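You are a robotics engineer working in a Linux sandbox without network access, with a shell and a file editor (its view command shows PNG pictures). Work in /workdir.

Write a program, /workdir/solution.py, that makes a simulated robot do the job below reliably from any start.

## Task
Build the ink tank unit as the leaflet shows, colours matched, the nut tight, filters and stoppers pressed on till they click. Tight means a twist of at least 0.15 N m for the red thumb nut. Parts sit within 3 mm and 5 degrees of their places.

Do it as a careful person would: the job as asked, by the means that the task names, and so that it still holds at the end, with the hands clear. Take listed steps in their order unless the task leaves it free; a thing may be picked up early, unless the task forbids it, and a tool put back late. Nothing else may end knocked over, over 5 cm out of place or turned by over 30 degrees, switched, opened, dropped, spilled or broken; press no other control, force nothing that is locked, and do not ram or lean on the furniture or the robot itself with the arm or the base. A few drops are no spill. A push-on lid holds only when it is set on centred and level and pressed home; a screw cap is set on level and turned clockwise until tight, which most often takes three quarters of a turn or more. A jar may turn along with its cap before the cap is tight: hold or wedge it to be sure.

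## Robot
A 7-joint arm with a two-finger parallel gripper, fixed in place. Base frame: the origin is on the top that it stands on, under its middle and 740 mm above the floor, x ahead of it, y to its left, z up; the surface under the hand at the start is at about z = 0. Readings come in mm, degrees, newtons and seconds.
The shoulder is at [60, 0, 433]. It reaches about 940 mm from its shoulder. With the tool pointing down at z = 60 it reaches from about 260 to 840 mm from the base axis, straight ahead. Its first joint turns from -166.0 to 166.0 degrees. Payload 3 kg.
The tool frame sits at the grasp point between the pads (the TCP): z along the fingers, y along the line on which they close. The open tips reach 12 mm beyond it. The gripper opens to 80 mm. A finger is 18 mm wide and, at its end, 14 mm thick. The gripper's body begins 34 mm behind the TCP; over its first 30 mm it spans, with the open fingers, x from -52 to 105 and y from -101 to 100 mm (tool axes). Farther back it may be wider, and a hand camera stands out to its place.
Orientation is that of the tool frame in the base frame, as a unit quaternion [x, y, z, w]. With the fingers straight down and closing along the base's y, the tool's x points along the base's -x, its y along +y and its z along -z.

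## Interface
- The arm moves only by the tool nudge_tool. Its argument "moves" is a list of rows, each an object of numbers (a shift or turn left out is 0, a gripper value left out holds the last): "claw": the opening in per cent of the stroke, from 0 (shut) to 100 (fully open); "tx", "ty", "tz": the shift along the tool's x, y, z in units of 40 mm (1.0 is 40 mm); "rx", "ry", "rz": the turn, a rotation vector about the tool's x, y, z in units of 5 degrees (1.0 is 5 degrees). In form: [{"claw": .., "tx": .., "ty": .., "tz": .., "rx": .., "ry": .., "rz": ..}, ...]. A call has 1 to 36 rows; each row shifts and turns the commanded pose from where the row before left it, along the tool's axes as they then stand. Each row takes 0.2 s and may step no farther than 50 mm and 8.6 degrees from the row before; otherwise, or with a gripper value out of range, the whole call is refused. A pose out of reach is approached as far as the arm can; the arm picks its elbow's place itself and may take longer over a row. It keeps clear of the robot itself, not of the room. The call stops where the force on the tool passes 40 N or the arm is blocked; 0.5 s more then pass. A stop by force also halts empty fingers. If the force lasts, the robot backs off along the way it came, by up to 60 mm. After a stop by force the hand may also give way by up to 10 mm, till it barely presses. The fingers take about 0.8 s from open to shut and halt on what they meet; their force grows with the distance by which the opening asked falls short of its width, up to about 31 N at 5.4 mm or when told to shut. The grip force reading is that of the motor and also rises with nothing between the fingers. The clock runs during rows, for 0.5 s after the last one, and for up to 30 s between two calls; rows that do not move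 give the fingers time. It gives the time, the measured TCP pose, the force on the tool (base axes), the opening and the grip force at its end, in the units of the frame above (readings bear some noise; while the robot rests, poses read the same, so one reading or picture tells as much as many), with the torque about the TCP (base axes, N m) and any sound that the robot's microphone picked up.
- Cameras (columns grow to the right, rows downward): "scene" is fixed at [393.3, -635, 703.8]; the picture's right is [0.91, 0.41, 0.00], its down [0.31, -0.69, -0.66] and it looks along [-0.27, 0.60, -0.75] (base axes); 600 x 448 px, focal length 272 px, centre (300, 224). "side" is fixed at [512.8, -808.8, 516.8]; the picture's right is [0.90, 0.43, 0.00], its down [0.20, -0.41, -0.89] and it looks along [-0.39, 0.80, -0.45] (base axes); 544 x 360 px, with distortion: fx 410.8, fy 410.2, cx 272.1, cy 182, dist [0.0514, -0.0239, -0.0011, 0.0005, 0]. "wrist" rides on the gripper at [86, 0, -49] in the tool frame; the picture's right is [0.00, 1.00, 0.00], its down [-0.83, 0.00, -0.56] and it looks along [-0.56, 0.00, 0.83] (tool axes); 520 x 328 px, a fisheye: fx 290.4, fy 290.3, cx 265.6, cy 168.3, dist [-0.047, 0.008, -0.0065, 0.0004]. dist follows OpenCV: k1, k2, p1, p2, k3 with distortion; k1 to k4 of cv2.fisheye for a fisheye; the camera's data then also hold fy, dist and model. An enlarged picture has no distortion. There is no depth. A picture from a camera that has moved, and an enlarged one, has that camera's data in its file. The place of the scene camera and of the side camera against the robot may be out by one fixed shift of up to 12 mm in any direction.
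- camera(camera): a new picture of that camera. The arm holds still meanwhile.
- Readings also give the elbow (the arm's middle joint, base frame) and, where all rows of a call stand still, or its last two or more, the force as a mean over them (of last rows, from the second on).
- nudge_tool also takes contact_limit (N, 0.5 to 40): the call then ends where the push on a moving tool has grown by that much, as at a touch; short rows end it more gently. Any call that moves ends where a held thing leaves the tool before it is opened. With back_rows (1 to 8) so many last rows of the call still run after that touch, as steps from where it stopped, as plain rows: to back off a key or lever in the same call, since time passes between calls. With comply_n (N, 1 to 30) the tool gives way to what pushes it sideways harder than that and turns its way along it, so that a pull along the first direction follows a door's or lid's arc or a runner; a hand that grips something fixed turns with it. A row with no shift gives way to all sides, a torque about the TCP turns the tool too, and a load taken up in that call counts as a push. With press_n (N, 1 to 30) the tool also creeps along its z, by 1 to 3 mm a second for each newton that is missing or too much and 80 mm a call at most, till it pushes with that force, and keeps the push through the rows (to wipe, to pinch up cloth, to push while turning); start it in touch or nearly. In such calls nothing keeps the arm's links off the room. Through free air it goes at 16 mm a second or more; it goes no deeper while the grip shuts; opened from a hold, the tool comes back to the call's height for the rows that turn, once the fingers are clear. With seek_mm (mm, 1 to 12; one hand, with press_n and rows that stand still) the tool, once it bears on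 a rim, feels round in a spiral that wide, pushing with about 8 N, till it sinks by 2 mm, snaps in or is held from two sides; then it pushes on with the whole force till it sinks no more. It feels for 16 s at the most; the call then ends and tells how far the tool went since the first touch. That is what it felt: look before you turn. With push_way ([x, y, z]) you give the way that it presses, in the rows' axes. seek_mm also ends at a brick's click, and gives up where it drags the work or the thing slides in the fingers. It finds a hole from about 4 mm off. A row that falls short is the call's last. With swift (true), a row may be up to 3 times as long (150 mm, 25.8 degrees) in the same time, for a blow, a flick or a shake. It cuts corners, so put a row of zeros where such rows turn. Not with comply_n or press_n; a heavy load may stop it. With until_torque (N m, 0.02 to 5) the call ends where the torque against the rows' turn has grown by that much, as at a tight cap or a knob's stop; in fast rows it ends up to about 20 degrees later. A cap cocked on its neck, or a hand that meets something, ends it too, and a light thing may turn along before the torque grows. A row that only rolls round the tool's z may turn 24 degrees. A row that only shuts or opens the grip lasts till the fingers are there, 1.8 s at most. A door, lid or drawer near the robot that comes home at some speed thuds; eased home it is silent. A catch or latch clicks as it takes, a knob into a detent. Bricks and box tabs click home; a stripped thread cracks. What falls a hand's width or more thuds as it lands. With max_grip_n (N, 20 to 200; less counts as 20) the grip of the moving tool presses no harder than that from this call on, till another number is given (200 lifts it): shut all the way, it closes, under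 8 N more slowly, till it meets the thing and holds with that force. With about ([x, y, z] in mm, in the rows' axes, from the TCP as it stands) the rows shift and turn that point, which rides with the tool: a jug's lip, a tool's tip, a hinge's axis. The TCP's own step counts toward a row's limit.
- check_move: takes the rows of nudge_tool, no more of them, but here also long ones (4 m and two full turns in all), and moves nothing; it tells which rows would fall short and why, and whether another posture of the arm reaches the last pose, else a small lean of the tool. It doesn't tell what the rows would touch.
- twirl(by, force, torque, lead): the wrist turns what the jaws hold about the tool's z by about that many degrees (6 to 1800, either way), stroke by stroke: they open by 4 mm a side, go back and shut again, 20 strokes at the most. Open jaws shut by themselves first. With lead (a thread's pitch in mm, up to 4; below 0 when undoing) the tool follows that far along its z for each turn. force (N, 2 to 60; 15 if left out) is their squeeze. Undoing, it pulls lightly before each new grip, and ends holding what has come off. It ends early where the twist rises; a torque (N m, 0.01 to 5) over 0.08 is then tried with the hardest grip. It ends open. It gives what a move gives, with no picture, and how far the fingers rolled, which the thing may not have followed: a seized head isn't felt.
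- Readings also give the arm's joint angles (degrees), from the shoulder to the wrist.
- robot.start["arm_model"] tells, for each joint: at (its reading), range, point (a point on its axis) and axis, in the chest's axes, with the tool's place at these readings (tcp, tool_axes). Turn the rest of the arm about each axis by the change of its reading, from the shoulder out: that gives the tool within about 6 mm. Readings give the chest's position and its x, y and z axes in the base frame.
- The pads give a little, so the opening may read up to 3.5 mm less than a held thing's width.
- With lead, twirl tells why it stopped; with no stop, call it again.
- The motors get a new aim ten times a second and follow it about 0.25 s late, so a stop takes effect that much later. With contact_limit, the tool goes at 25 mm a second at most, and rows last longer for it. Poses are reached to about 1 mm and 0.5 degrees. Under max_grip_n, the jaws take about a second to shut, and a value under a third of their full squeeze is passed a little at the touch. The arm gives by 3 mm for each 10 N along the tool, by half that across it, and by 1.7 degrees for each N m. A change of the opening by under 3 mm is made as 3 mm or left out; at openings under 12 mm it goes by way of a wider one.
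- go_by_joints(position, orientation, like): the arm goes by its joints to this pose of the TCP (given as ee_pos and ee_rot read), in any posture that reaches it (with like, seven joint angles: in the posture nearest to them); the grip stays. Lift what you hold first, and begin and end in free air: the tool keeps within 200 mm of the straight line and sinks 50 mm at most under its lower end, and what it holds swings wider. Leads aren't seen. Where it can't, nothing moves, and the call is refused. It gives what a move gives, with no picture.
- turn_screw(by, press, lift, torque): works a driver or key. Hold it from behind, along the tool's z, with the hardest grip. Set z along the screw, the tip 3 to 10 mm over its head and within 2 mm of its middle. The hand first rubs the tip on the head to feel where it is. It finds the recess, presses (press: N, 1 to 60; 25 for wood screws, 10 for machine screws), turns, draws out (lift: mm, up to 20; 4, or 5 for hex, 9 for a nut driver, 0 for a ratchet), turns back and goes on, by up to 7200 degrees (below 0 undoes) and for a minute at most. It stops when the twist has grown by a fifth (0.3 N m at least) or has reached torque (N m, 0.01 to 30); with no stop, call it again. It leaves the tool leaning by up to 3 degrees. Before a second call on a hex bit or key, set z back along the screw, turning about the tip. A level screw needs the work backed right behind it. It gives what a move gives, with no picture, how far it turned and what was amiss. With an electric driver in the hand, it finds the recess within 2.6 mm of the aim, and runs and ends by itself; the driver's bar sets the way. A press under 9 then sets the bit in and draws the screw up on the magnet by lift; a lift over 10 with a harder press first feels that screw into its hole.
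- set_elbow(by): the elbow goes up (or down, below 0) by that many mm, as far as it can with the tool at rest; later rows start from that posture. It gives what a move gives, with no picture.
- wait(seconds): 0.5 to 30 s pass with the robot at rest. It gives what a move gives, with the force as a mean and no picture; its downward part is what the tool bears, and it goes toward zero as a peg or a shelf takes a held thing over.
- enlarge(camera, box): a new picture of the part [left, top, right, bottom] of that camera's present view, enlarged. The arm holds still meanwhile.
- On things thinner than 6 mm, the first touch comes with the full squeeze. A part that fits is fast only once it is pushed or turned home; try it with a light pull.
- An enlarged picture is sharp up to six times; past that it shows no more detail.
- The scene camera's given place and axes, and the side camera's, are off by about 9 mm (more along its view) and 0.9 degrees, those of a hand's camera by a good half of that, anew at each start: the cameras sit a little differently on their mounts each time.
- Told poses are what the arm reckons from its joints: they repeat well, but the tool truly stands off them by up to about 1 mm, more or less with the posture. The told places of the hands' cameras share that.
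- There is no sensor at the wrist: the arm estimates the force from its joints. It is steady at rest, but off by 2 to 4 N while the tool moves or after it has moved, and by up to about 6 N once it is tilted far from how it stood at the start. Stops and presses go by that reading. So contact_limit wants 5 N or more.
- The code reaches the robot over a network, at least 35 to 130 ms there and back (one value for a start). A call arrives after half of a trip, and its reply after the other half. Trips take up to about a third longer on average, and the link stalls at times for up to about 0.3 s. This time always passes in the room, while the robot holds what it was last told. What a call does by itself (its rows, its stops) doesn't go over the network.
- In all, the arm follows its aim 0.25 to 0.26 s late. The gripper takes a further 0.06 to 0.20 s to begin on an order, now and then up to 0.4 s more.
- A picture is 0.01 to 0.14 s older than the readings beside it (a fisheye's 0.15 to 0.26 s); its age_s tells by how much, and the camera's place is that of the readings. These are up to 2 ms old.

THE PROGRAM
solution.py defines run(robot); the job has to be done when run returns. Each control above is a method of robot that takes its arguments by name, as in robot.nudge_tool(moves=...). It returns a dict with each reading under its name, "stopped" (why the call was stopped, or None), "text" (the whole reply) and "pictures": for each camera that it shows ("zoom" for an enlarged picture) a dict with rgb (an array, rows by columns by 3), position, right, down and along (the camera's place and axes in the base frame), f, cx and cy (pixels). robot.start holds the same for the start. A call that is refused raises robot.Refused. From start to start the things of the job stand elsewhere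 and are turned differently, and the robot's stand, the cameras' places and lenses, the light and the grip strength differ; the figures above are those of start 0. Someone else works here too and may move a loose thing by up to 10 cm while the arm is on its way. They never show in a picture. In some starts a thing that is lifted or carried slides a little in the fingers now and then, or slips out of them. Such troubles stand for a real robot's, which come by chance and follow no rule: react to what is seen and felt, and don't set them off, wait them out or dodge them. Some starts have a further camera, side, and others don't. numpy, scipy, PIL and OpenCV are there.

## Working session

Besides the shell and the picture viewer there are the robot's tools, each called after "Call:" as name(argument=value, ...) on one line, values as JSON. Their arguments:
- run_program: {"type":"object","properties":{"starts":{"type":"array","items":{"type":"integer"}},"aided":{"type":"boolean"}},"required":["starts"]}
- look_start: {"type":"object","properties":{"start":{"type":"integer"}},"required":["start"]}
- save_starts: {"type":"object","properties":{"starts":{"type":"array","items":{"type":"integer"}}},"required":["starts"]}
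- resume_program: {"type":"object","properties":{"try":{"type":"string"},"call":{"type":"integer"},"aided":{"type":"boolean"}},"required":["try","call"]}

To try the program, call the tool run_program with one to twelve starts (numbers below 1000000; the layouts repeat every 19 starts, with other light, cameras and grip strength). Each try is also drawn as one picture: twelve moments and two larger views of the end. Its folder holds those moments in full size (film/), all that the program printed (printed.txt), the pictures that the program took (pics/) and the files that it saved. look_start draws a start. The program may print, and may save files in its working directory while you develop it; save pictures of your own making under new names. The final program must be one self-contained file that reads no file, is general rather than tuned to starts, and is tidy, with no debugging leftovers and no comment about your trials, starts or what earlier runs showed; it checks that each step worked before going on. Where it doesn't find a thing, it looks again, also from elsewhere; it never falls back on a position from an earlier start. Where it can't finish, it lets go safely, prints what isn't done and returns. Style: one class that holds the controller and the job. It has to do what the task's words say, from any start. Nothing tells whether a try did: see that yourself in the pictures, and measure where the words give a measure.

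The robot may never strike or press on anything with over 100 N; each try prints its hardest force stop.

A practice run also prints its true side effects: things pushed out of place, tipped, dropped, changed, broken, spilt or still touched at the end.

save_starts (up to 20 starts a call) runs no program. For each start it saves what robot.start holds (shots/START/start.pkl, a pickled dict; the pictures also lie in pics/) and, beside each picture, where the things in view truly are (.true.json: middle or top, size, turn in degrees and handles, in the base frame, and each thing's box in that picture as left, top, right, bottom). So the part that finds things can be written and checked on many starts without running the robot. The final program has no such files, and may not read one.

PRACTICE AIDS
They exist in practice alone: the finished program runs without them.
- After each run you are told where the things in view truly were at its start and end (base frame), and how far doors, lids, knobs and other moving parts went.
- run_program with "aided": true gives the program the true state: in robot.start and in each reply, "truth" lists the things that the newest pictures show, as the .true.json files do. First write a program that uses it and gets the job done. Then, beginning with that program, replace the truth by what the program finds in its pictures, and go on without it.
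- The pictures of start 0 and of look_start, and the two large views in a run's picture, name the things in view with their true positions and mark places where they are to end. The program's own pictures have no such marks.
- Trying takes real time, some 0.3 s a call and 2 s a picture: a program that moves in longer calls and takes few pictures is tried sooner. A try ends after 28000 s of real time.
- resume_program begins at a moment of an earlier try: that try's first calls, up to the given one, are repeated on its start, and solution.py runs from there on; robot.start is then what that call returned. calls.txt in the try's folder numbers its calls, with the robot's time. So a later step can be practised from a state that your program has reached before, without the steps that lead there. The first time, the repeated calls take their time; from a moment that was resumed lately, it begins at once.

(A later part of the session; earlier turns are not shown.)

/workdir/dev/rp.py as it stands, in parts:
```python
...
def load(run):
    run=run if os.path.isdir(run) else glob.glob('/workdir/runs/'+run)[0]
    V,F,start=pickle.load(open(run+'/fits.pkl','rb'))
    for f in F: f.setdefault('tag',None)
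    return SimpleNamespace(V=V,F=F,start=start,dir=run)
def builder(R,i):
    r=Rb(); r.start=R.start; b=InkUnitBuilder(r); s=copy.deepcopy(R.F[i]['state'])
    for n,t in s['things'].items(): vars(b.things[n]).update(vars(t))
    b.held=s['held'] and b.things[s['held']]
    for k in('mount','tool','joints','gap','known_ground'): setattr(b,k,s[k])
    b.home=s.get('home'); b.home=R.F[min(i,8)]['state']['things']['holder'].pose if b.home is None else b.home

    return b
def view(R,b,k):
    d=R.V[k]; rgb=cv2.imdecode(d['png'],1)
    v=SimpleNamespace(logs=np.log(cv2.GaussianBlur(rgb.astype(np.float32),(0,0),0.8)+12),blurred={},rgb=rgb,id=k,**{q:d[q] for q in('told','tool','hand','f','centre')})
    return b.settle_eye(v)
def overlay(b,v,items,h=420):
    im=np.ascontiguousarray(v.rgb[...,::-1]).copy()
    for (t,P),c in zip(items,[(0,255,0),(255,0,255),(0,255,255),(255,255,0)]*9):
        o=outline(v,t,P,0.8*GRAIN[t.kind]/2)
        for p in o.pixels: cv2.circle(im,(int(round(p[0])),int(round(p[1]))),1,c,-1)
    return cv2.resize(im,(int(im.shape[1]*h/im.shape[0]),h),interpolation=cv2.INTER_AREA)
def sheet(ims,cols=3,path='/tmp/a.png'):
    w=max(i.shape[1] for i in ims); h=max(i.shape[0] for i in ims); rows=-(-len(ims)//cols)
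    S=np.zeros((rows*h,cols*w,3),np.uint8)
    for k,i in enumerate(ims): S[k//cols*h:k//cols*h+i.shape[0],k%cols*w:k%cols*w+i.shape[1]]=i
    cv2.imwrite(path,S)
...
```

```bash
cd /workdir && cat src/h_job.py; cat dev/log.py dev/g.sh dev/sub.py
```

```text
    # ------------------------------------------------------------------ handling

    def lower(self, goal, slow):
        """Goes down to the goal, the last `slow` mm gently. Gives the height that is left if a touch stops it."""
        way = self.tool[:3, 3] - goal[:3, 3]
        above = pose(unit(way) * min(slow, np.linalg.norm(way))) @ goal
        reply = self.nudge(self.rows(above, 5.0) + self.rows(goal, 1.5, start=above), contact_limit=TOUCH)
        left = self.tool[2, 3] - goal[2, 3]
        if np.linalg.norm(self.tool[:3, 3] - goal[:3, 3]) > 3 and not reply["stopped"]:
            raise RuntimeError("the arm doesn't reach down there")
        return left if reply["stopped"] else 0.0

    def press(self, force, **options):
        """Pushes straight down."""
        return self.nudge([{}] * 10, press_n=force, push_way=(-self.tool[2, :3]).tolist(), **options)

    def check_hold(self):
        if self.gap < self.held.width - 4:
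            raise RuntimeError(f"the {self.held.name} slipped in the fingers")

    def let_go(self, slack, rise):
        """Opens the fingers a little, notes where the part stays and goes up."""
        thing, self.held = self.held, None
        self.place(thing, self.tool @ thing.grip, 2.0)
        self.set_opening(max(thing.width + slack, self.gap))
        self.line(raised(self.tool, rise), 10.0)

    def close_on(self, thing, take):
        """Shuts the fingers on a thing, after a last look at it from just above."""
        thing.failed.append(take.tool)
        self.set_opening(take.opening)
        self.go(take.joints)
        fit = self.settled(thing, thing.pose, [self.look(self.middle(thing), CLOSE_UP[thing.kind][1])])
        change = fit.pose @ np.linalg.inv(thing.pose)
        if fit.views and (fit.share < SEEN - 0.1 or np.linalg.norm(turn_of(change)) > 8
                          or np.linalg.norm(self.middle(thing, fit.pose) - self.middle(thing)) > 3.5):
            raise RuntimeError(f"the {thing.name} is no longer where it was")
        self.place(thing, fit.pose)
        goal = change @ take.tool
        self.line(change @ take.start)
        if self.lower(goal, 4.0) > 3.0:
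            raise RuntimeError(f"something was in the way of the fingers at the {thing.name}")
        miss = np.linalg.inv(self.tool) @ goal
        self.held, thing.grip, thing.width = thing, pose((0, -miss[1, 3], 0)) @ miss @ take.grip, take.width
        self.set_opening(0)
        self.rest()
        if not take.gaps[0] < self.gap < take.gaps[1]:
            self.let_go(SLACK, 0)
            raise RuntimeError(f"the fingers didn't get a good hold of the {thing.name}")
        thing.width = min(take.width, self.gap + 2.5)
        thing.failed.clear()

    def pick(self, thing, take):
        self.close_on(thing, take)
        start = self.tool
        for shift in self.way_up():
            self.line(pose(shift) @ start, 10.0)
        self.check_hold()

    def check_grip(self):
        """Sees how the part lies in the fingers."""
        thing = self.held
        self.check_hold()
        frame = self.tool @ thing.grip
        view = self.look(self.middle(thing, frame), {"tank": 130, "bar": 200}.get(thing.kind, 45))
        pads, fits, view.hand = self.tool @ pose((0, 0, PAD_Z)), [], view.hand[:6]
        for turn, search, play in [(0, 0, 1), (0, 4, 1), (0, 0, 6)] + [(turn, 8, 6) for turn in (0, 10, -10, 22, -22, 40, -40)]:
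            guess = pads @ pose(turn=(0, turn, 0)) @ np.linalg.inv(pads) @ frame
            fits.append(self.fit(thing, guess, [view], search, (1.2, 0.3, 1.2, 0.7, play, 0.7), pads, slop=0.1))
            fits[-1].evidence -= 0.1 * play
            if fits[0].share > SEEN + 0.3:
                break
        best = best_of(fits)
        if best.share < SEEN - 0.1:
            raise RuntimeError(f"I can't make out how the {thing.name} lies in the fingers")
        thing.grip = np.linalg.inv(self.tool) @ best.pose

    def lay_down(self):
        """Lays the held part on a clear place, so that it is well to take again."""
        thing = self.held
        plan = next(filter(None, (self.laying(thing, thing.grip, thing.width, *rests) for rests in self.resting_poses(thing))), None)
        if plan is None:
            raise RuntimeError(f"I find no place to lay the {thing.name} down")
        self.go(plan.joints)
        self.check_hold()
        self.lower(raised(plan.tool, -4.0), 14.0)
        self.let_go(SLACK, APPROACH)

    def cramped(self):
        """Whether the unit has been moved so near the robot's stand or the leaflet that the hand lacks room round it."""
        boxes = self.obstacles(*(thing for thing in self.things.values() if thing is not self.leaflet))
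        here, there = box_gaps(raised(np.array([[self.holder.pose], [self.home]]), 195), np.array([(125.0, 125.0, 135.0)]), boxes)
        return here < min(there - (25 if self.things["clamp bar"].seated else 4), 10)

    def slide_back(self):
        """Slides the unit towards its place, as far as one grasp allows. Tells whether there was a way to.

        The hand goes a little farther, as the unit lags behind it. It doesn't turn the unit by the nut.
        """
        holder, start = self.holder, self.holder.pose[:3, 3]
        way = (self.home[:3, 3] - start + 15 * unit(self.home[:3, 3] - start)) * (1, 1, 0)
        turn = turn_of(self.home @ np.linalg.inv(holder.pose)) * (not self.things["thumb nut"].begun)
        steps = np.array([pose(start + share * way, share * turn) @ pose(-start) for share in np.linspace(0, 1, 11)])
        boxes, (plate, half) = self.obstacles(holder, *self.riders(holder)), self.solids("holder", holder.pose)[0]
        gaps, plans = box_gaps((steps @ plate)[:, None], half[None], boxes), []
        for take in self.takes(holder, self.grasps("holder", holder.pose))[:40]:
            tools = steps @ take.tool
            clear = (gaps > min(gaps[0], 0) - 4) & (self.clearance(tools, boxes, take.opening) > 1)
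            count = np.argmin(np.append(clear & self.follow(tools, take.joints)[1], False))
            if (count - 1) / 10 * np.linalg.norm(way) > 12:
                plans.append((take.cost - count / 2, take, steps[count - 1]))
        if plans:
            _, take, change = min(plans, key=lambda plan: plan[0])
            holder.tries += 1
            try:
                self.close_on(holder, take)
                self.nudge(self.rows(change @ self.tool, 5.0), contact_limit=DRAG)
            finally:
                if self.held:
                    self.let_go(SLACK, APPROACH)
                holder.doubt = 5.0
            self.locate(holder)
        return bool(plans)

    # ------------------------------------------------------------------ assembling

    def sight_unit(self, thing):
        """Renews from here where the unit stands, and the tank on which a part is to sit. Gives the picture."""
        view = self.look(self.seat(thing)[:3, 3], 160)
        level = raised(self.holder.pose, TABLE - self.holder.pose[2, 3])
        fit = best_of(self.fit(self.holder, level, [view], search, (3, 3, 0.4, 0.05, 0.05, 1), slop=0.05) for search in (0, 6))
        if fit.share < SEEN - 0.15:
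            self.holder.doubt = 5.0
            raise RuntimeError("the unit is no longer where it was")
        self.place(self.holder, fit.pose)
        if thing.kind in PORT_Y:
            tank = self.things[f"{thing.colour} tank"]
            fit = self.fit(tank, tank.pose, [view], 1, (0.5, 0.5, 0.2, 0.2, 0.2, 0.7), slop=0.05)
            if fit.share > SEEN:
                self.place(tank, fit.pose)
        return view

    def over_seat(self, thing, frame):
        """How high a part at this pose is above its seat, or None if it isn't in line with that."""
        offset = np.linalg.inv(self.seat(thing)) @ frame
        upright = (abs(offset[2, 2]) if thing.kind in ("nut", "bar") else offset[2, 2]) > 0.985
        x, y, z = self.middle(thing, offset)
        return z - MIDDLE[thing.kind] if upright and np.hypot(x, y) < 4 else None

    def sight_in(self, thing):
        """Brings the held part over its seat by sight. Gives the tool's pose with the part home."""
        for _ in range(3):
            plan = self.setting(thing, thing.grip, thing.width, spare=-0.3)
            if plan.cost == np.inf or not self.fit_grip(thing.kind, thing.grip):
                raise RuntimeError(f"the {thing.name} can't be set in as it is held")
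            self.go(plan.joints)
            planned = self.seat(thing) @ plan.spin @ np.linalg.inv(thing.grip)
            self.check_grip()
            self.sight_unit(thing)
            goal = self.seat(thing) @ plan.spin @ np.linalg.inv(thing.grip)
            change = np.linalg.inv(planned) @ goal
            if np.linalg.norm(change[:3, 3]) < 4 and np.linalg.norm(turn_of(change)) < 3:
                self.line(raised(goal, self.tool[2, 3] - goal[2, 3]))
                return goal
        raise RuntimeError(f"the {thing.name} doesn't stay put in the fingers")

    def set_on(self, thing):
        """Feels the held part onto its seat, and presses it on if it is one that clicks."""
        entry, clicks = ENTRY[thing.kind], thing.kind in PORT_Y
        for _ in range(3):
            goal = self.sight_in(thing)
            self.clicked = False
            if self.lower(raised(goal, entry - 2), 6.0) < 0.5:
                self.lower(raised(goal, -1.0), 6.0)
            self.check_hold()
            if self.tool[2, 3] - goal[2, 3] > (8.0 if thing.kind == "nut" else 2.0) or clicks and not self.clicked:
                self.press(PRESS[thing.kind], seek_mm=3 if thing.kind in TURNED else 4)
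                self.check_hold()
            left = self.tool[2, 3] - goal[2, 3]
            if self.clicked or left < (entry - 1.5 if thing.kind in TURNED else 3.0):
                thing.begun = True
                return
            self.line(raised(self.tool, HOVER[thing.kind] - left), 10.0)
        raise RuntimeError(f"the {thing.name} doesn't go in")

    def height_on_seat(self, thing):
        """How far above its seat a part stands, as seen from here."""
        view, seat = self.sight_unit(thing), self.seat(thing)
        if thing.kind in TURNED:
            view = self.look(self.middle(thing, seat), 70)
        tilt = 3 if thing.kind in TURNED else 1
        fit = best_of(self.fit(thing, raised(seat, height), [view], search, (0.5, 0.5, 3, tilt, tilt, 1), slop=0.2)
                      for height in (0, 3, 6, 9) for search in (0, 2))
        height = self.over_seat(thing, fit.pose)
        if fit.share < SEEN - 0.05 or height is None:
            thing.begun = False
            raise RuntimeError(f"I don't see the {thing.name} on its seat")
        self.place(thing, raised(seat, height), 0.3)
        return height

    def come_over(self, thing, tools, opening):
        """Takes the empty hand above the best of some poses at a part on its seat. Gives that pose, set by sight."""
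        joints, costs = self.ways_down(tools, self.obstacles(thing), opening, HOVER[thing.kind])
        if thing.kind == "nut":
            costs += self.twirl_costs(joints)
        if costs.min() == np.inf:
            raise RuntimeError(f"I find no way to the {thing.name}")
        self.set_opening(opening)
        self.go(joints[costs.argmin()])
        before = thing.pose[:3, 3]
        self.height_on_seat(thing)
        goal = pose(thing.pose[:3, 3] - before) @ tools[costs.argmin()]
        self.line(raised(goal, self.tool[2, 3] - goal[2, 3]))
        return goal

    def tighten(self, nut):
        """Runs the nut down the stud till the twist is reached. Tells whether it was."""
        if self.held is None:
            grips = spun(hand_pose(carry(nut.pose, (0, 0, GRIP_AT["nut"][0] + PAD_Z)), 0), 20)
            if self.lower(self.come_over(nut, grips, nut.width + 12), 4.0) > 2:
                raise RuntimeError("something was in the way of the fingers at the nut")
            self.held, nut.grip = nut, np.linalg.inv(self.tool) @ nut.pose
        start, tight = self.tool[:2, 3], False
        for _ in range(14):
            tight = "rose to the torque" in self.note(self.robot.twirl(by=300, torque=TIGHT, lead=THREAD_PITCH))["text"]
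            if tight or self.room(self.joints)[:6].min() < 3 or np.linalg.norm(self.tool[:2, 3] - start) > 4:
                break
        self.let_go(SLACK, HOVER["nut"])
        return tight

    def press_home(self, thing):
        """Presses on a part's top with the shut fingers. Tells whether it clicked."""
        top = carry(thing.pose, (0, 0, TURNED[thing.kind][-1][2]))
        self.clicked = False
        self.lower(raised(self.come_over(thing, spun(hand_pose(top + (0, 0, FINGER_TIP), 0), 15), 0.0), -5.0), 9.0)
        self.press(PRESS[thing.kind] + 2)
        self.line(raised(self.tool, HOVER[thing.kind]), 10.0)
        return self.clicked

    def make_fast(self, thing):
        """Lets go of a part on its seat, tightens it or presses it home, and checks that it sits."""
        if thing.kind == "nut":
            sits = self.tighten(thing) and self.height_on_seat(thing) < 1.8
        elif thing.kind in PORT_Y:
            sits = self.held is thing and self.clicked
            if self.held:
                self.let_go(RELEASE, HOVER[thing.kind])
                self.place(thing, raised(self.seat(thing), 2.0), 0.3)
            sits = sits or self.press_home(thing) or self.press_home(thing) or self.height_on_seat(thing) < 0.7
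        else:
            if self.held:
                self.let_go(SLACK, 45.0)
            sits = thing.begun = self.height_on_seat(thing) < 2.0
        if not sits:
            raise RuntimeError(f"the {thing.name} doesn't sit fast yet")
        self.place(thing, self.seat(thing), 0.3)
        thing.seated = True

    # ------------------------------------------------------------------ the job

    def work_on(self, thing):
        """One go at a part: finds it, takes it, and builds it in or lays it down better."""
        if self.holder.doubt > 1:
            self.locate(self.holder)
        while self.cramped() and self.holder.tries < MOST_TRIES:
            if self.held:
                self.lay_down()
            if not self.slide_back():
                break
        if not (self.held or thing.begun):
            self.locate(thing)
            height = self.over_seat(thing, thing.pose)
            thing.begun = height is not None and height < (ENTRY[thing.kind] if thing.kind in TURNED else 2.0) and (
                thing.kind != "tank" or thing.pose[:3, 1] @ self.holder.pose[:3, 1] > 0)
        if not (self.held or thing.begun):
            self.watch_tanks(self.middle(thing))
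            take = self.direct_take(thing)
            self.pick(thing, take or self.roundabout_take(thing))
            if not take:
                return self.lay_down()
        if not thing.begun:
            self.set_on(thing)
        self.make_fast(thing)

    def recover(self):
        """Gets the hand up after something went wrong, and empty unless it is the unit that has moved."""
        thing = self.held
        if thing:
            height = self.over_seat(thing, self.tool @ thing.grip)
            if thing.begun or height is not None and height < ENTRY[thing.kind] - 1.5:
                self.let_go(RELEASE if thing.kind in PORT_Y else SLACK, 0.0)
        self.rest()
        if self.held and self.gap < 2.5:
            self.held, fallen = None, self.tool @ thing.grip
            self.place(thing, raised(fallen, TABLE - corners(self.solids(thing.kind, fallen))[:, 2].min()), 5.0)
            thing.tries -= 0.8
        for rise in (60, 40, 20, 10):
            tools = np.array([raised(self.tool, height) for height in np.linspace(0, rise, 7)])
            gaps = self.clearance(tools, self.obstacles(), self.gap, load=self.load())
            if self.tool[2, 3] < 160 and gaps.min() >= min(gaps[0], 2) - 1:
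                self.line(tools[-1], 10.0)
                break
        if self.held and self.holder.doubt <= 1:
            self.lay_down()

    def next_part(self):
        """The part to work on: of the first kind that isn't built in, the one that gave the least trouble."""
        for kind in ("tank", "bar", "nut", "filter", "stopper"):
            waiting = [thing for thing in self.things.values() if thing.kind == kind and not thing.seated]
            if waiting:
                return self.held or min(waiting, key=lambda thing: (thing.doubt < 5, thing.tries // 2))
        return None

    def stand_clear(self):
        """Lets go of anything held where it can do no harm, and takes the hand away."""
        def set_down():
            if self.held:
                self.lower(raised(self.tool, -self.tool[2, 3]), 30.0)
                self.let_go(SLACK, APPROACH)

        for step in (self.recover, lambda: self.held and self.lay_down(), set_down, lambda: self.go_high(heading(self.tool[:3, 3]))):
            with suppress(RuntimeError, self.robot.Refused):
                step()

    def build(self):
        troubles = 0
        while (thing := self.next_part()) and thing.tries < MOST_TRIES and troubles < MOST_TROUBLES:
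            try:
                if troubles:
                    self.recover()
                thing = self.next_part()
                thing.tries += 1
                if self.known_ground is None:
                    self.get_bearings()
                    self.survey()
                self.work_on(thing)
                troubles = 0
            except (RuntimeError, self.robot.Refused) as trouble:
                print(f"Trouble with the {thing.name}: {trouble}.")
                troubles += 1
        self.stand_clear()
        missing = [thing.name for thing in self.things.values() if thing.kind in ENTRY and not thing.seated]
        print(f"Not done: {', '.join(missing)}." if missing else "The ink tank unit is built.")


def run(robot):
    InkUnitBuilder(robot).build()


# ---- practice harness
import time,pickle,copy,sys,traceback
np.set_printoptions(precision=1,suppress=True,linewidth=200)
LOG=open('log.txt','w'); FITS=[]; VIEWS=[]; CUR={}
def log(*a): print(*a,file=LOG,flush=True)
class Spy:
    def __init__(s,r): s.r=r; s.n=0; s.truth={}; s.t=0
    def __getattr__(s,k):
        a=getattr(s.r,k)
        if k in('start','Refused'): return a
        def call(**kw):
            s.n+=1
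            try: r=a(**kw)
            except s.r.Refused as e: log('   #%d'%s.n,k,'REFUSED',e); s.n-=1; raise
            s.t=r.get('time',s.t)
            for t in r.get('truth',[]) or []: s.truth[t['name']]=t
            if k=='enlarge': s.rgb=r['pictures']['zoom']['rgb']; return r
            extra=[l for l in r['text'].split('\n') if l.strip() and not l.startswith(('time','ee_','force:','ft_','finger','gripper_','joint a','joints allow','mean force','elbow','chest','truth'))]
            opts={q:v for q,v in kw.items() if q in('contact_limit','press_n','seek_mm','by')}
            if opts or r['stopped'] or 'sound' in r['text'] or 'heard' in r['text'] or (k=='nudge_tool' and kw['moves'][0].get('claw')==0) or 0:
                log('   #%d'%s.n,k,opts,np.array(r['ee_pos']),'F',np.array(r['force']),'gap',r['finger_gap'],np.array(r['joint angles']).round() if k=='twirl' or r['stopped'] and 'limit' in r['stopped'] else '',' | '.join(extra).split('; the commanded')[0][:260],repr(r['heard']) if 'heard' in r else '')
            return r
        return call
def wrap(name,after=None,before=None):
    f=getattr(InkUnitBuilder,name)
    def g(self,*a,**k):
        if before: before(self,*a,**k)
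        t0=time.process_time(); old=CUR.get('in'); CUR['in']=name if name not in('fit','sightings','settled','look') else old
        try: r=f(self,*a,**k)
        finally: CUR['in']=old
        CUR['dt']=time.process_time()-t0
        if after: after(self,r,*a,**k)
        return r
    setattr(InkUnitBuilder,name,g)
def state(b): return copy.deepcopy(dict(things=b.things,held=b.held and b.held.name,mount=b.mount,tool=b.tool,joints=b.joints,gap=b.gap,known_ground=b.known_ground,home=b.home))
def terr(b,t,P):
    n={'holder':'ink tank holder','thumb nut':'red thumb nut'}.get(t.name,t.name.replace(' tank',' ink tank').replace(' filter',' air filter'))
    u=b.robot.truth.get(n)
    if not u or t.kind=='leaflet': return ''
    c=carry(P,(0,0,{'tank':41.5,'bar':0,'holder':52.5}.get(t.kind) if t.kind not in TURNED else TURNED[t.kind][-1][2]/2))
    return 'err %s'%(c-u['centre'])
def after_look(b,v,*a):
    v.id=len(VIEWS); VIEWS.append(dict(png=cv2.imencode('.jpg',b.robot.rgb,[1,98,cv2.IMWRITE_JPEG_SAMPLING_FACTOR,cv2.IMWRITE_JPEG_SAMPLING_FACTOR_444])[1],told=v.told,tool=v.tool,hand=v.hand,f=v.f,centre=v.centre,tag=CUR.get('in')))
wrap('look',after_look)
def after_fit(b,r,t,guess,views,*a,**k):
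    if CUR.get('s') or t.kind=='fingers': return
    FITS.append(dict(name=t.name,views=[v.id for v in views],guess=guess,pose=r.pose,args=a,kw=k,state=state(b),tag=CUR.get('in'),fn='fit'))
    d=r.pose@np.linalg.inv(guess)
    log('  fit%d'%(len(FITS)-1),CUR.get('in'),t.name,'share %.2f ev %.1f'%(r.share,r.evidence),'moved',b.middle(t,r.pose)-b.middle(t,guess),turn_of(d),terr(b,t,r.pose))
wrap('fit',after_fit)
def after_s(b,F,t,views,*a,**k):
    CUR['s']=0; FITS.append(dict(name=t.name,views=[v.id for v in views],pose=F[0].pose if F else None,args=a,kw=k,state=state(b),tag=CUR.get('in'),fn='sightings'))
    log('  sight%d'%(len(FITS)-1),CUR.get('in'),t.name,['%.2f/%.1f'%(f.share,f.evidence) for f in F[:3]],*([b.middle(t,F[0].pose),'axis',F[0].pose[:3,2],terr(b,t,F[0].pose)] if F else []),'%.1fs'%CUR['dt'])
wrap('sightings',after_s,lambda *a,**k:CUR.update(s=1))
for n in('get_bearings','survey','examine','locate','check_grip','sight_unit','watch_tanks','search','come_over'): wrap(n)
wrap('mount_by_fingers',lambda b,r:log('fingers',r[0]))
wrap('work_on',None,lambda b,t:log('== %s call %d t %.0f cpu %.0f'%(t.name,b.robot.n,b.robot.t,time.process_time())))
def after_take(b,r,t):
    FITS.append(dict(name=t.name,state=state(b),fn='take'))
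    log('  take%d'%(len(FITS)-1),None if r is None else 'cost %.1f w %.0f tool z %s at %s part in hand %s'%(r.cost,r.width,r.tool[:3,2].round(2).tolist(),r.tool[:3,3],r.grip[:3,3]),'%.1fs'%CUR['dt'])
wrap('direct_take',after_take); wrap('roundabout_take',after_take); wrap('close_on'); wrap('slide_back',None,lambda b:log('  SLIDE'))
wrap('set_on',lambda b,r,t:log('  set_on done')); wrap('lower',lambda b,r,*a:log('  lower left %.1f'%r))
wrap('height_on_seat',lambda b,r,t:log('  height',r))
wrap('lay_down',lambda b,r:log('  laid'))
wrap('route',lambda b,r,j:r is None and log('  NO ROUTE',b.joints,j))
wrap('recover',None,lambda b:log('  RECOVER'))
wrap('face',lambda b,r,*a,**k:r or log('  NO FACE',a[:2]))
_print=print
def print(*a,**k):
    _print(*a,**k)
    if not k: log('!!',*a)
def run(robot):
    b=InkUnitBuilder(Spy(robot))
    try: b.build()
    finally:
        log('end t %.0f cpu %.0f calls %d'%(b.robot.t,time.process_time(),b.robot.n))
        pickle.dump((VIEWS,FITS,robot.start),open('fits.pkl','wb'))
#!/bin/bash
# short digest of run logs
for d in /workdir/runs/$1*; do echo "#### $(basename $d)"; grep -E "!!|NO ROUTE|NO FACE|REFUSED|laid|^end|search|passed its|blocked|thud" $d/log.txt | grep -v "sight.* search" | cut -c1-${2:-170}; done
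def sub(f,a,b,n=1):
    f='/workdir/src/'+{'A':'a_head','B':'b_shapes','C':'c_motion','D':'d_look','E':'e_sight','F':'f_find','G':'g_plan','H':'h_job'}[f]+'.py'
    s=open(f).read(); assert s.count(a)>=1,(f,a); assert n==0 or s.count(a)==1,('many',f,a); open(f,'w').write(s.replace(a,b))
```

```bash
cd /workdir && cat dev/rp.py dev/lay.py dev/mc.py dev/mkx.py; ls runs | tail -20; df -h /workdir | tail -1
```

```text
"""replay helper: load fits.pkl of a run"""
import sys,pickle,copy,numpy as np,cv2,glob,os
from types import SimpleNamespace
np.set_printoptions(precision=1,suppress=True,linewidth=200)
src=''.join(open(f).read() for f in sorted(glob.glob('/workdir/src/[a-y]_*.py')))
exec(compile(src,'sol','exec'),globals())
class Rb:
    class Refused(Exception): pass
def load(run):
    run=run if os.path.isdir(run) else glob.glob('/workdir/runs/'+run)[0]
    V,F,start=pickle.load(open(run+'/fits.pkl','rb'))
    for f in F: f.setdefault('tag',None)
    return SimpleNamespace(V=V,F=F,start=start,dir=run)
def builder(R,i):
    r=Rb(); r.start=R.start; b=InkUnitBuilder(r); s=copy.deepcopy(R.F[i]['state'])
    for n,t in s['things'].items(): vars(b.things[n]).update(vars(t))
    b.held=s['held'] and b.things[s['held']]
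    for k in('mount','tool','joints','gap','known_ground'): setattr(b,k,s[k])
    b.home=s.get('home'); b.home=R.F[min(i,8)]['state']['things']['holder'].pose if b.home is None else b.home

    return b
def view(R,b,k):
    d=R.V[k]; rgb=cv2.imdecode(d['png'],1)
    v=SimpleNamespace(logs=np.log(cv2.GaussianBlur(rgb.astype(np.float32),(0,0),0.8)+12),blurred={},rgb=rgb,id=k,**{q:d[q] for q in('told','tool','hand','f','centre')})
    return b.settle_eye(v)
def overlay(b,v,items,h=420):
    im=np.ascontiguousarray(v.rgb[...,::-1]).copy()
    for (t,P),c in zip(items,[(0,255,0),(255,0,255),(0,255,255),(255,255,0)]*9):
        o=outline(v,t,P,0.8*GRAIN[t.kind]/2)
        for p in o.pixels: cv2.circle(im,(int(round(p[0])),int(round(p[1]))),1,c,-1)
    return cv2.resize(im,(int(im.shape[1]*h/im.shape[0]),h),interpolation=cv2.INTER_AREA)
def sheet(ims,cols=3,path='/tmp/a.png'):
    w=max(i.shape[1] for i in ims); h=max(i.shape[0] for i in ims); rows=-(-len(ims)//cols)
    S=np.zeros((rows*h,cols*w,3),np.uint8)
    for k,i in enumerate(ims): S[k//cols*h:k//cols*h+i.shape[0],k%cols*w:k%cols*w+i.shape[1]]=i
    cv2.imwrite(path,S)
def show(R,ids,cols=3,h=380):
    ims=[]
    for i in ids:
        f=R.F[i]; b=builder(R,i); t=b.things[f['name']]
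        for k in f['views'][:3]:
            im=overlay(b,view(R,b,k),[(t,f['pose'])] if f['pose'] is not None else [],h); cv2.putText(im,'%d %s'%(i,f['name']),(5,18),0,0.6,(255,255,255),2); ims.append(im)
    sheet(ims,cols)
if __name__=='__main__':
    show(load(sys.argv[1]),[int(a) for a in sys.argv[2:]])
"""offline worlds from truth"""
import sys,json,time; sys.path.insert(0,'/workdir/dev')
from rp import *
def truth(s):
    T={}
    for f in glob.glob('/workdir/shots/%d/pics/*.true.json'%s):
        d=json.load(open(f))
        for t in (d if isinstance(d,list) else d.get('things',d)): T[t['name']]=t
    return T
def world(s,sign=-1):
    r=Rb(); r.start=pickle.load(open('/workdir/shots/%d/start.pkl'%s,'rb')); b=InkUnitBuilder(r); T=truth(s)
    h=T['ink tank holder']; H=pose((*h['centre'][:2],TABLE),(0,0,h['yaw'])); b.place(b.holder,H,.5); b.home=H
    b.place(b.leaflet,H@pose((0,225,0)),4.); b.place(b.trays[0],H@pose((290,40,0)),1.); b.place(b.trays[1],H@pose((-290,40,0)),1.)
    for t in b.things.values():
        if t.pose is not None: continue
        n={'thumb nut':'red thumb nut'}.get(t.name,t.name.replace(' tank',' ink tank').replace(' filter',' air filter'))
        if n not in T: print('  missing',s,n); continue
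        u=T[n]; c={'tank':41.5,'bar':0}.get(t.kind) if t.kind not in TURNED else TURNED[t.kind][-1][2]/2
        P=pose(u['centre'],(0,0,u['yaw']+(sign*90 if u['tilt']>30 else 0)))@pose(turn=(0,90 if u['tilt']>30 else 0,0))@pose((0,0,-c))
        b.place(t,b.rested(t,P),4.)
    places=[b.middle(t) for t in b.things.values() if t.pose is not None]+list(corners(b.floors()[1:]))+list(carry(b.leaflet.pose,[(-210,0,0),(210,0,0)]))
    b.known_ground=cv2.convexHull(np.array(places,np.float32)[:,:2].copy())
    return b
def plan(b,t):
    t0=time.time(); k=b.direct_take(t); s='direct'
    if k is None:
        try: k=b.roundabout_take(t)
        except RuntimeError as e: return None,'NONE %.1fs'%(time.time()-t0)
        for n,rests in enumerate(b.resting_poses(t)):
            L=b.laying(t,k.grip,k.width,*rests)
            if L: break
        s='set%d(%.0f)'%(n,L.cost)
    return k,'%s %.0f %.1fs'%(s,k.cost,time.time()-t0)
def seat(b,t): b.place(t,b.seat(t),.3); t.begun=t.seated=True
if __name__=='__main__':
  for s in map(int,sys.argv[1:]):
    b=world(s); out=[]
    for t in [t for k in('tank','bar','nut','filter','stopper') for t in b.things.values() if t.kind==k]:
        if t.pose is not None:
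            t.doubt=.5; r=plan(b,t)[1]
            if t.kind in PORT_Y and abs(t.pose[2,2])<.5:
                c=TURNED[t.kind][-1][2]/2; t.pose=t.pose@pose((0,0,c),(180,0,0))@pose((0,0,-c)); r+=' / '+plan(b,t)[1]
            if 'NONE' in r or 'set2' in r: out.append('%s %s: %s'%(t.name,b.middle(t)[:2],r))
        seat(b,t)
    print(s,out,flush=True)
"""Monte Carlo of grasp coverage"""
import sys; sys.path.insert(0,'/workdir/dev')
from lay import *
def case(seed):
    g=np.random.default_rng(seed); s=int(g.choice([0,1,2,3,4,5,6,7,8,9,10,12,13,14,15,16,17,18])); b=world(s)
    order=[t for k in('tank','bar','nut','filter','stopper') for t in b.things.values() if t.kind==k]; i=g.integers(len(order)); t=order[i]
    for u in order[:i]+[u for u in order if u.kind==t.kind and u is not t]: seat(b,u)
    m=b.middle(t)
    for _ in range(200):
        p=m+g.random()*.7*(g.random()<.3)*(b.seat(t)[:3,3]-m)+g.random()**.5*100*pose(turn=(0,0,360*g.random()))[:3,0]; p[2]=0
        A=b.attitudes(t.kind,True,b.floor_at(p)); P=pose(p,(0,0,g.random()*360))@A[g.integers(len(A)) if t.kind!='nut' else g.integers(2)]
        S=b.solids(t.kind,P); O=[o for o in b.obstacles(t)]
        if box_gaps(np.array([[x[0] for x in S]]),np.array([x[1] for x in S]),O)[0]>-1.5: break
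    b.place(t,b.rested(t,P),.5); return s,b,t
if __name__=='__main__':
  n=bad=0
  for seed in range(int(sys.argv[1]),int(sys.argv[2])):
    s,b,t=case(seed); k,r=plan(b,t); n+=1; bad+=k is None
    if k is None or 'set2' in r or t.kind in('tank','bar','nut') and 'set1' in r or k.cost>25: print(seed,'L',s,t.name,b.middle(t),t.pose[:3,2],'in holder',carry(np.linalg.inv(b.home),b.middle(t))[:2],r,flush=True)
  print('bad',bad,'of',n)
"""mkx.py run fit_index script -> builds solution.py that resumes with that state"""
import sys,base64,zlib,subprocess; sys.path.insert(0,'/workdir/dev')
exec(open('/workdir/dev/s10.py').read().split('def plan')[0])
R=load(sys.argv[1]); i=int(sys.argv[2]); b=withtrays(R,i)
st={k:v for k,v in R.start.items() if k in('arm_model','chest position','ee_pos','ee_rot','finger_gap','joint angles')}
st['pictures']={'wrist':{k:v for k,v in R.start['pictures']['wrist'].items() if k!='rgb'}}
blob=base64.b85encode(zlib.compress(pickle.dumps((st,b.things,b.mount,b.known_ground,b.held and b.held.name,b.home)))).decode()
open('/tmp/x_state.py','w').write('''
def resumed(robot):
    import base64,zlib
    st,things,mount,ground,held,home=pickle.loads(zlib.decompress(base64.b85decode(%r)))
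    st['pictures']['wrist']['rgb']=np.zeros((328,520,3))
    class W:
        start=st
        def __getattr__(s,k): return getattr(robot,k)
    b=InkUnitBuilder(Spy(W()))
    for n,t in things.items(): vars(b.things[n]).update(vars(t))
    b.mount,b.known_ground,b.held=mount,ground,held and b.things[held]; b.home=home; b.rest(); return b
def run(robot):
    b=resumed(robot)
    try: experiment(b)
    finally: pickle.dump((VIEWS,FITS,b.robot.start),open('fits.pkl','wb'))
def experiment(b): b.build()
'''%blob)
subprocess.run(['./mk.sh','dev/log.py','/tmp/x_state.py']+sys.argv[3:],cwd='/workdir')
026_start2
027_start2
028_start0
028_start2
028_start5
028_start6
029_start2
030_start2
031_start2
032_start2
033_start2
034_start2
035_start2
036_start10
036_start14
036_start17
036_start18
036_start7
036_start9
037_start10
/dev/vda        252G  3.0G   79G   4% /
```

```bash
cd /workdir && sed -n 1,120p runs/036_start9/log.txt | cut -c1-220
```

```text
fingers [ 0.6 -0.2 -0.3 -0.4  0.4  0.4]
  sight0 get_bearings holder ['0.84/5.8', '0.22/-4.1', '0.09/-5.3'] [448.9 265.3  14.8] axis [ 0. -0.  1.] err [-1.1 -0.7 -0.7] 1.1s
  sight1 get_bearings leaflet ['0.19/-2.6', '0.04/-4.6', '0.03/-5.9'] [351.5  84.4   2.7] axis [ 0. -0.  1.]  3.6s
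  sight2 get_bearings leaflet ['0.82/3.1', '0.37/-0.2', '0.26/-1.0'] [429.5 485.8  -1.2] axis [-0.  0.  1.]  5.4s
  fit3 get_bearings holder share 0.85 ev 11.9 moved [ 1.6 -0.8 -0.4] [ 0.  -0.   0.2] err [ 0.5 -1.5 -0.6]
  fit4 get_bearings holder share 0.87 ev 16.5 moved [ 0.   1.4 -0.3] [ 0.1 -0.  -0.1] err [ 0.5 -0.2 -0.5]
  fit5 get_bearings holder share 0.87 ev 20.0 moved [-0.2  0.2 -0.3] [0.1 0.  0. ] err [ 0.3 -0.1 -0.5]
  fit6 get_bearings holder share 0.87 ev 23.2 moved [ 0.   0.1 -0.2] [ 0.  0. -0.] err [ 0.4  0.  -0.4]
  fit7 get_bearings holder share 0.85 ev 24.7 moved [-0.  -0.1 -0.3] [ 0. -0.  0.] err [ 0.3 -0.1 -0.5]
  fit8 survey fittings tray share 0.63 ev 9.6 moved [-2.3 -0.1 -0.1] [ 0. -0. -2.] 
  fit9 survey fittings tray share 0.55 ev 6.1 moved [-2.2  0.4 -0.2] [ 0. -0. -2.] 
  fit10 survey tank tray share 0.57 ev 5.6 moved [-1.6  1.8 -0. ] [0.  0.  2.1] 
  fit11 survey tank tray share 0.64 ev 7.9 moved [-1.5  1.9 -0. ] [0.  0.  2.1] 
  fit12 survey fittings tray share 0.54 ev 4.6 moved [-1.6  1.8 -0. ] [0.  0.  2.1] 
  fit13 survey fittings tray share 0.48 ev 3.0 moved [-1.6  1.7 -0. ] [0.  0.  2.1] 
  fit14 survey tank tray share 0.60 ev 7.8 moved [-2.2  0.4 -0.2] [ 0. -0. -2.] 
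  fit15 survey tank tray share 0.61 ev 8.0 moved [-2.2  0.4 -0.2] [ 0. -0. -2.] 
  sight16 survey cyan tank ['0.77/6.8', '0.77/6.8', '0.77/6.8'] [196.2 207.4  41.5] axis [ 0. -0.  1.] err [ 0.2  0.4 -2.5] 2.5s
  sight17 survey magenta tank ['0.82/6.5', '0.82/6.5', '0.82/6.5'] [487.  429.3  37.8] axis [-0. -0.  1.] err [ 0.   0.2 -0.2] 1.9s
  sight18 survey yellow tank ['0.83/6.0', '0.82/6.0', '0.82/6.0'] [260.1 195.6  41.9] axis [ 0. -0.  1.] err [ 0.1  0.6 -2.1] 2.7s
  sight19 survey black tank ['0.83/6.4', '0.83/6.4', '0.83/6.3'] [376.4 380.   37.1] axis [0. 0. 1.] err [ 0.4  0.  -0.9] 14.6s
  sight20 survey thumb nut ['0.88/5.7'] [778.8 311.4  12.2] axis [-0. -0.  1.] err [ 0.8  0.4 -1.8] 0.2s
  sight21 survey cyan filter ['0.72/4.1', '0.41/0.1', '0.37/-0.2'] [677.  273.7  12.9] axis [0.8 0.6 0. ] err [ 0.6  0.4 -2.1] 1.0s
  sight22 survey magenta filter ['0.72/3.6', '0.59/2.2', '0.39/-0.1'] [711.7 398.7  13.2] axis [ 0.2 -1.  -0. ] err [ 0.6  0.2 -1.8] 1.2s
  sight23 survey yellow filter ['0.70/3.5', '0.35/-0.2', '0.38/-0.3'] [631.7 355.   13. ] axis [ 0. -1. -0.] err [ 0.7  0.5 -2. ] 1.6s
  sight24 survey black filter ['0.78/3.4', '0.52/1.3', '0.49/0.9'] [786.  390.7  12.9] axis [-1.  -0.2  0. ] err [ 0.5  0.8 -2.1] 9.0s
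  sight25 survey cyan stopper ['0.88/3.5', '0.58/1.3', '0.53/0.9'] [691.8  86.6   6.9] axis [ 1.  -0.2 -0. ] err [ 0.6  0.8 -1.1] 0.7s
  sight26 survey magenta stopper ['0.77/2.8', '0.48/0.6', '0.48/0.5'] [686.8  12.4   7.4] axis [-0.3 -1.  -0. ] err [ 0.1  0.6 -0.6] 0.8s
  sight27 survey yellow stopper ['0.66/2.3', '0.55/0.6', '0.53/0.5'] [826.4 131.8   7. ] axis [ 0.5 -0.9 -0.1] err [ 0.8  0.8 -0.8] 0.9s
  sight28 survey black stopper ['0.73/3.0', '0.44/0.4', '0.43/0.3'] [736.6 177.6  12.7] axis [ 1.  -0.2  0. ] err [ 0.4 -0.1 -1.4] 6.6s
  sight29 survey clamp bar ['0.95/9.7', '0.72/5.2', '0.62/3.3'] [140.  286.5  16.7] axis [ 0. -0.  1.] err [-0.   0.5 -2.3] 7.4s
== cyan tank call 57 t 82 cpu 66
  sight30 examine cyan tank ['0.80/8.3', '0.80/8.3', '0.80/8.2'] [196.4 207.5  42.8] axis [0. 0. 1.] err [ 0.4  0.5 -1.2] 1.8s
  fit31 examine cyan tank share 0.79 ev 8.0 moved [ 0.2  0.1 -0. ] [-0.  0.  0.] err [ 0.6  0.6 -0.2]
  fit32 examine fittings tray share 0.00 ev -0.0 moved [0. 0. 0.] [-0.  0. -0.] 
  fit33 examine tank tray share 0.41 ev 0.1 moved [-0.1 -1.  -0. ] [ 0.  -0.  -0.1] 
  fit34 watch_tanks yellow tank share 0.63 ev 2.7 moved [-1.4  1.4 -0.8] [ 2.  -0.9 -0.9] err [-1.3  1.9 -2.9]
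  fit35 watch_tanks black tank share 0.00 ev -0.0 moved [0. 0. 0.] [-0. -0. -0.] err [ 0.4  0.  -0.9]
  take36 None 0.0s
  take37 cost 5.1 w 40 tool z [-0.43, -0.1, -0.9] at [198.  208.   80.3] part in hand [31.1  0.  67.1] 0.3s
  fit38 close_on cyan tank share 0.80 ev 5.0 moved [-0.7 -0.6 -0. ] [0.  0.  0.3] err [-0.1 -0.  -0.2]
   #79 nudge_tool {'contact_limit': 7.0} [197.5 207.7  80.2] F [1.  0.6 0.2] gap 48.0   
  lower left 0.0
   #80 nudge_tool {} [197.5 207.8  80.3] F [1.  0.4 0.5] gap 39.4   
   #83 go_by_joints {} [197.3 207.2 197. ] F [0.1 0.  0.1] gap 0.0  stopped: the held thing left the tool 
!! Trouble with the cyan tank: the held thing left the tool.
  RECOVER
== cyan tank call 84 t 152 cpu 69
  sight39 examine cyan tank ['0.27/-2.7', '0.27/-2.7', '0.25/-3.1'] [195.3 205.1  42.5] axis [-0.  -0.1  1. ] err [-12.9  71.8  19.5] 2.4s
  sight40 search cyan tank ['0.21/-2.0', '0.20/-2.0', '0.19/-2.1'] [206.  177.1  41.2] axis [0. 0. 1.] err [-2.  44.1 18.2] 0.6s
  sight41 search cyan tank [] 0.0s
  sight42 search cyan tank [] 0.0s
  sight43 search cyan tank ['0.23/-1.6', '0.21/-1.8', '0.17/-2.2'] [214.1 175.2  37. ] axis [-0. -0.  1.] err [ 6.1 42.2 14. ] 0.8s
  sight44 search cyan tank ['0.27/-1.3', '0.26/-1.4', '0.26/-1.5'] [370.8 242.2  52.9] axis [-1.  -0.1  0. ] err [158.8 108.7  25.9] 0.7s
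  sight45 search cyan tank [] 0.0s
  sight46 search cyan tank ['0.20/-3.5', '0.19/-3.6', '0.19/-3.6'] [194.5 193.5  46.7] axis [-0. -0.  1.] err [-13.6  60.5  23.7] 4.3s
  sight47 search cyan tank ['0.16/-4.2', '0.16/-4.3', '0.16/-4.3'] [427.1 231.2  67.7] axis [-0. -0.  1.] err [219.1  98.2  44.7] 1.7s
  sight48 search cyan tank ['0.20/-2.8', '0.17/-2.8', '0.20/-2.8'] [460.4 211.  113.4] axis [0.8 0.6 0. ] err [255.5  80.5  86.4] 1.2s
  sight49 search cyan tank ['0.20/-2.7', '0.15/-3.1'] [240.8 144.9  28.2] axis [-1.   0.2  0. ] err [28.9 12.5  1.2] 3.8s
  sight50 search cyan tank ['0.14/-3.6', '0.15/-3.8', '0.12/-3.9'] [349.7 224.5  64.7] axis [0. 0. 1.] err [141.7  91.6  41.7] 1.5s
  sight51 search cyan tank ['0.20/-2.3', '0.19/-2.5', '0.20/-2.5'] [358.9 202.  126. ] axis [-0. -0.  1.] err [150.8  69.  103. ] 1.2s
  sight52 search cyan tank ['0.17/-4.1', '0.14/-4.1'] [199.7 189.   46.7] axis [-0. -0.  1.] err [-8.3 56.  23.7] 3.5s
  sight53 search cyan tank ['0.17/-2.7', '0.16/-3.1', '0.18/-3.2'] [366.6 236.8  54.1] axis [ 1.   0.2 -0. ] err [162.5 104.4  27.1] 1.5s
  sight54 search cyan tank ['0.26/-2.1', '0.26/-2.1', '0.23/-2.6'] [447.  183.7 125.5] axis [-0.  0.  1.] err [238.8  50.8 102.5] 1.2s
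!! Trouble with the cyan tank: I don't find the cyan tank.
  RECOVER
== cyan tank call 192 t 326 cpu 96
  sight55 examine cyan tank ['0.05/-6.2', '0.09/-6.4', '0.05/-7.4'] [193.2 180.3  28. ] axis [ 0.8 -0.6 -0. ] err [-11.5  45.    0.9] 1.8s
  sight56 search cyan tank [] 0.3s
  sight57 search cyan tank [] 0.0s
  sight58 search cyan tank [] 0.0s
  sight59 search cyan tank [] 0.8s
  sight60 search cyan tank ['0.18/-2.3', '0.18/-2.3', '0.17/-2.4'] [350.2 232.3  68.7] axis [0. 0. 1.] err [142.2  99.3  45.7] 0.7s
  sight61 search cyan tank [] 0.0s
  sight62 search cyan tank ['0.18/-3.9', '0.16/-3.9', '0.17/-3.9'] [202.  195.4  46.3] axis [-0. -0.  1.] err [-6.2 62.3 23.3] 4.0s
  sight63 search cyan tank ['0.14/-4.5', '0.14/-4.6', '0.13/-4.6'] [437.4 219.3  73.9] axis [-0. -0.  1.] err [229.3  86.2  50.9] 1.6s
  sight64 search cyan tank ['0.18/-2.7', '0.18/-2.7', '0.17/-2.9'] [463.8 209.8 113.6] axis [0.8 0.6 0. ] err [259.   79.3  86.6] 1.2s
  sight65 search cyan tank ['0.16/-4.3', '0.15/-4.4', '0.15/-4.4'] [187.3 188.6  41.6] axis [0. 0. 1.] err [-20.7  55.6  18.6] 4.1s
  sight66 search cyan tank ['0.17/-3.4', '0.15/-3.4', '0.16/-3.5'] [347.3 230.4  74.9] axis [-0. -0.  1.] err [139.2  97.4  51.9] 1.5s
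  sight67 search cyan tank ['0.20/-2.4', '0.18/-2.7', '0.18/-2.7'] [337.7 208.1 126.2] axis [-0. -0.  1.] err [129.7  75.1 103.2] 1.1s
  sight68 search cyan tank ['0.15/-3.0', '0.20/-3.6', '0.14/-5.0'] [198.7 157.2  35.1] axis [ 1. -0.  0.] err [-5.3 24.1  8.1] 3.7s
  sight69 search cyan tank ['0.22/-2.7', '0.19/-3.3', '0.18/-3.5'] [420.4 219.1  68.2] axis [ 0. -0.  1.] err [212.4  86.1  45.2] 1.7s
  sight70 search cyan tank ['0.26/-2.2', '0.13/-2.4', '0.23/-2.6'] [445.3 186.2 126.2] axis [0. 0. 1.] err [237.3  53.2 103.2] 1.1s
!! Trouble with the cyan tank: I don't find the cyan tank.
  RECOVER
== cyan tank call 298 t 502 cpu 123
  sight71 examine cyan tank ['0.14/-4.4', '0.12/-4.9', '0.08/-6.7'] [202.6 234.   25.5] axis [ 0.3 -1.  -0. ] err [-4.3 97.2 -1.5] 1.7s
  sight72 search cyan tank ['0.26/-1.4', '0.23/-1.8', '0.19/-2.1'] [206.7 178.7  34.5] axis [-0.  0.  1.] err [-1.4 45.7 11.5] 0.5s
  sight73 search cyan tank [] 0.0s
  sight74 search cyan tank [] 0.0s
  sight75 search cyan tank ['0.24/-1.6', '0.22/-1.7', '0.20/-2.0'] [213.1 175.3  37.6] axis [ 0. -0.  1.] err [ 5.2 42.3 14.6] 0.7s
  sight76 search cyan tank ['0.24/-1.7', '0.22/-1.9', '0.19/-2.2'] [341.9 231.8  68.8] axis [0. 0. 1.] err [133.9  98.8  45.8] 0.6s
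  sight77 search cyan tank [] 0.0s
  sight78 search cyan tank ['0.17/-3.9', '0.17/-4.1', '0.17/-4.2'] [199.2 192.5  43.5] axis [-0. -0.  1.] err [-8.9 59.5 20.5] 4.0s
  sight79 search cyan tank ['0.19/-3.8', '0.16/-4.2', '0.17/-4.2'] [396.6 240.9  66.5] axis [ 0. -0.  1.] err [188.6 107.8  43.5] 1.7s
  sight80 search cyan tank ['0.19/-2.5', '0.18/-2.7', '0.17/-3.2'] [482.6 216.5 125.4] axis [-0. -0.  1.] err [274.6  83.4 102.4] 1.3s
  sight81 search cyan tank ['0.18/-2.7', '0.16/-2.8', '0.16/-3.4'] [198.  148.1  30.7] axis [1.  0.3 0. ] err [-6.2 16.3  3.7] 3.6s
  sight82 search cyan tank ['0.16/-3.4', '0.15/-3.5', '0.15/-3.5'] [351.2 225.   67.4] axis [-0. -0.  1.] err [143.2  92.   44.4] 1.5s
  sight83 search cyan tank ['0.18/-2.6', '0.19/-2.6', '0.19/-2.6'] [363.4 205.6 123.9] axis [-0. -0.  1.] err [155.4  72.6 100.9] 1.2s
  sight84 search cyan tank ['0.16/-3.7', '0.15/-4.6', '0.14/-4.9'] [215.2 191.8  42.5] axis [-0. -0.  1.] err [ 7.2 58.8 19.5] 3.7s
  sight85 search cyan tank ['0.20/-2.8', '0.20/-2.9', '0.18/-3.2'] [385.6 234.   64.9] axis [1.  0.1 0. ] err [181.6 101.3  38. ] 1.4s
  sight86 search cyan tank ['0.21/-2.9', '0.20/-3.0', '0.08/-3.2'] [436.1 187.8 129.4] axis [-0.  0.  1.] err [228.1  54.8 106.4] 1.1s
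!! Trouble with the cyan tank: I don't find the cyan tank.
  RECOVER
== cyan tank call 404 t 678 cpu 148
  sight87 examine cyan tank ['0.25/-2.9', '0.24/-3.2', '0.11/-4.2'] [216.  203.4  31.5] axis [0. 0. 1.] err [ 8.1 70.6  8.5] 1.8s
  sight88 search cyan tank [] 0.5s
  sight89 search cyan tank [] 0.0s
  sight90 search cyan tank [] 0.0s
  sight91 search cyan tank ['0.21/-1.8', '0.17/-2.2', '0.16/-2.2'] [214.  174.9  37. ] axis [-0. -0.  1.] err [ 6.  41.9 14. ] 0.7s
  sight92 search cyan tank ['0.21/-2.1', '0.21/-2.1', '0.20/-2.2'] [350.9 231.8  68.6] axis [0. 0. 1.] err [142.9  98.8  45.6] 0.6s
  sight93 search cyan tank [] 0.0s
  sight94 search cyan tank [] 3.6s
  sight95 search cyan tank ['0.17/-3.9', '0.17/-3.9', '0.16/-4.0'] [438.3 218.6  74.8] axis [-0. -0.  1.] err [230.3  85.5  51.8] 1.6s
  sight96 search cyan tank ['0.19/-2.6', '0.19/-2.7', '0.18/-2.9'] [463.1 210.4 113.5] axis [ 0.8  0.6 -0. ] err [258.3  79.9  86.4] 1.2s
  sight97 search cyan tank ['0.09/-3.3', '0.09/-3.3', '0.13/-3.6'] [200.3 175.9  33.5] axis [ 1.  -0.2  0. ] err [-3.8 42.1  6.5] 3.8s
  sight98 search cyan tank ['0.15/-3.3', '0.15/-3.5', '0.15/-3.5'] [350.5 222.7  73.7] axis [-0.  0.  1.] err [142.5  89.7  50.7] 1.4s
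  sight99 search cyan tank ['0.21/-2.4', '0.19/-2.6', '0.18/-2.6'] [365.7 205.3 125.8] axis [-0. -0.  1.] err [157.7  72.3 102.8] 1.2s
  sight100 search cyan tank ['0.13/-4.9'] [210.3 194.9  40.9] axis [ 0. -0.  1.] err [ 2.3 61.9 17.9] 3.4s
  sight101 search cyan tank ['0.20/-2.5', '0.19/-2.6', '0.19/-2.7'] [368.9 234.3  58.5] axis [1.  0.1 0. ] err [164.8 101.9  31.5] 1.4s
```

```bash
cd /workdir && cat > /tmp/t1.py <<'E'
import sys; sys.path.insert(0,'/workdir/dev')
from rp import *
R=load('036_start9')
ims=[]
for i in (39,40,43,56,72):
    b=builder(R,i)
    for k in R.F[i]['views'][:2]: ims.append(overlay(b,view(R,b,k),[],380))
sheet(ims,3)
E
python3 /tmp/t1.py
```

```text
(no output)
```

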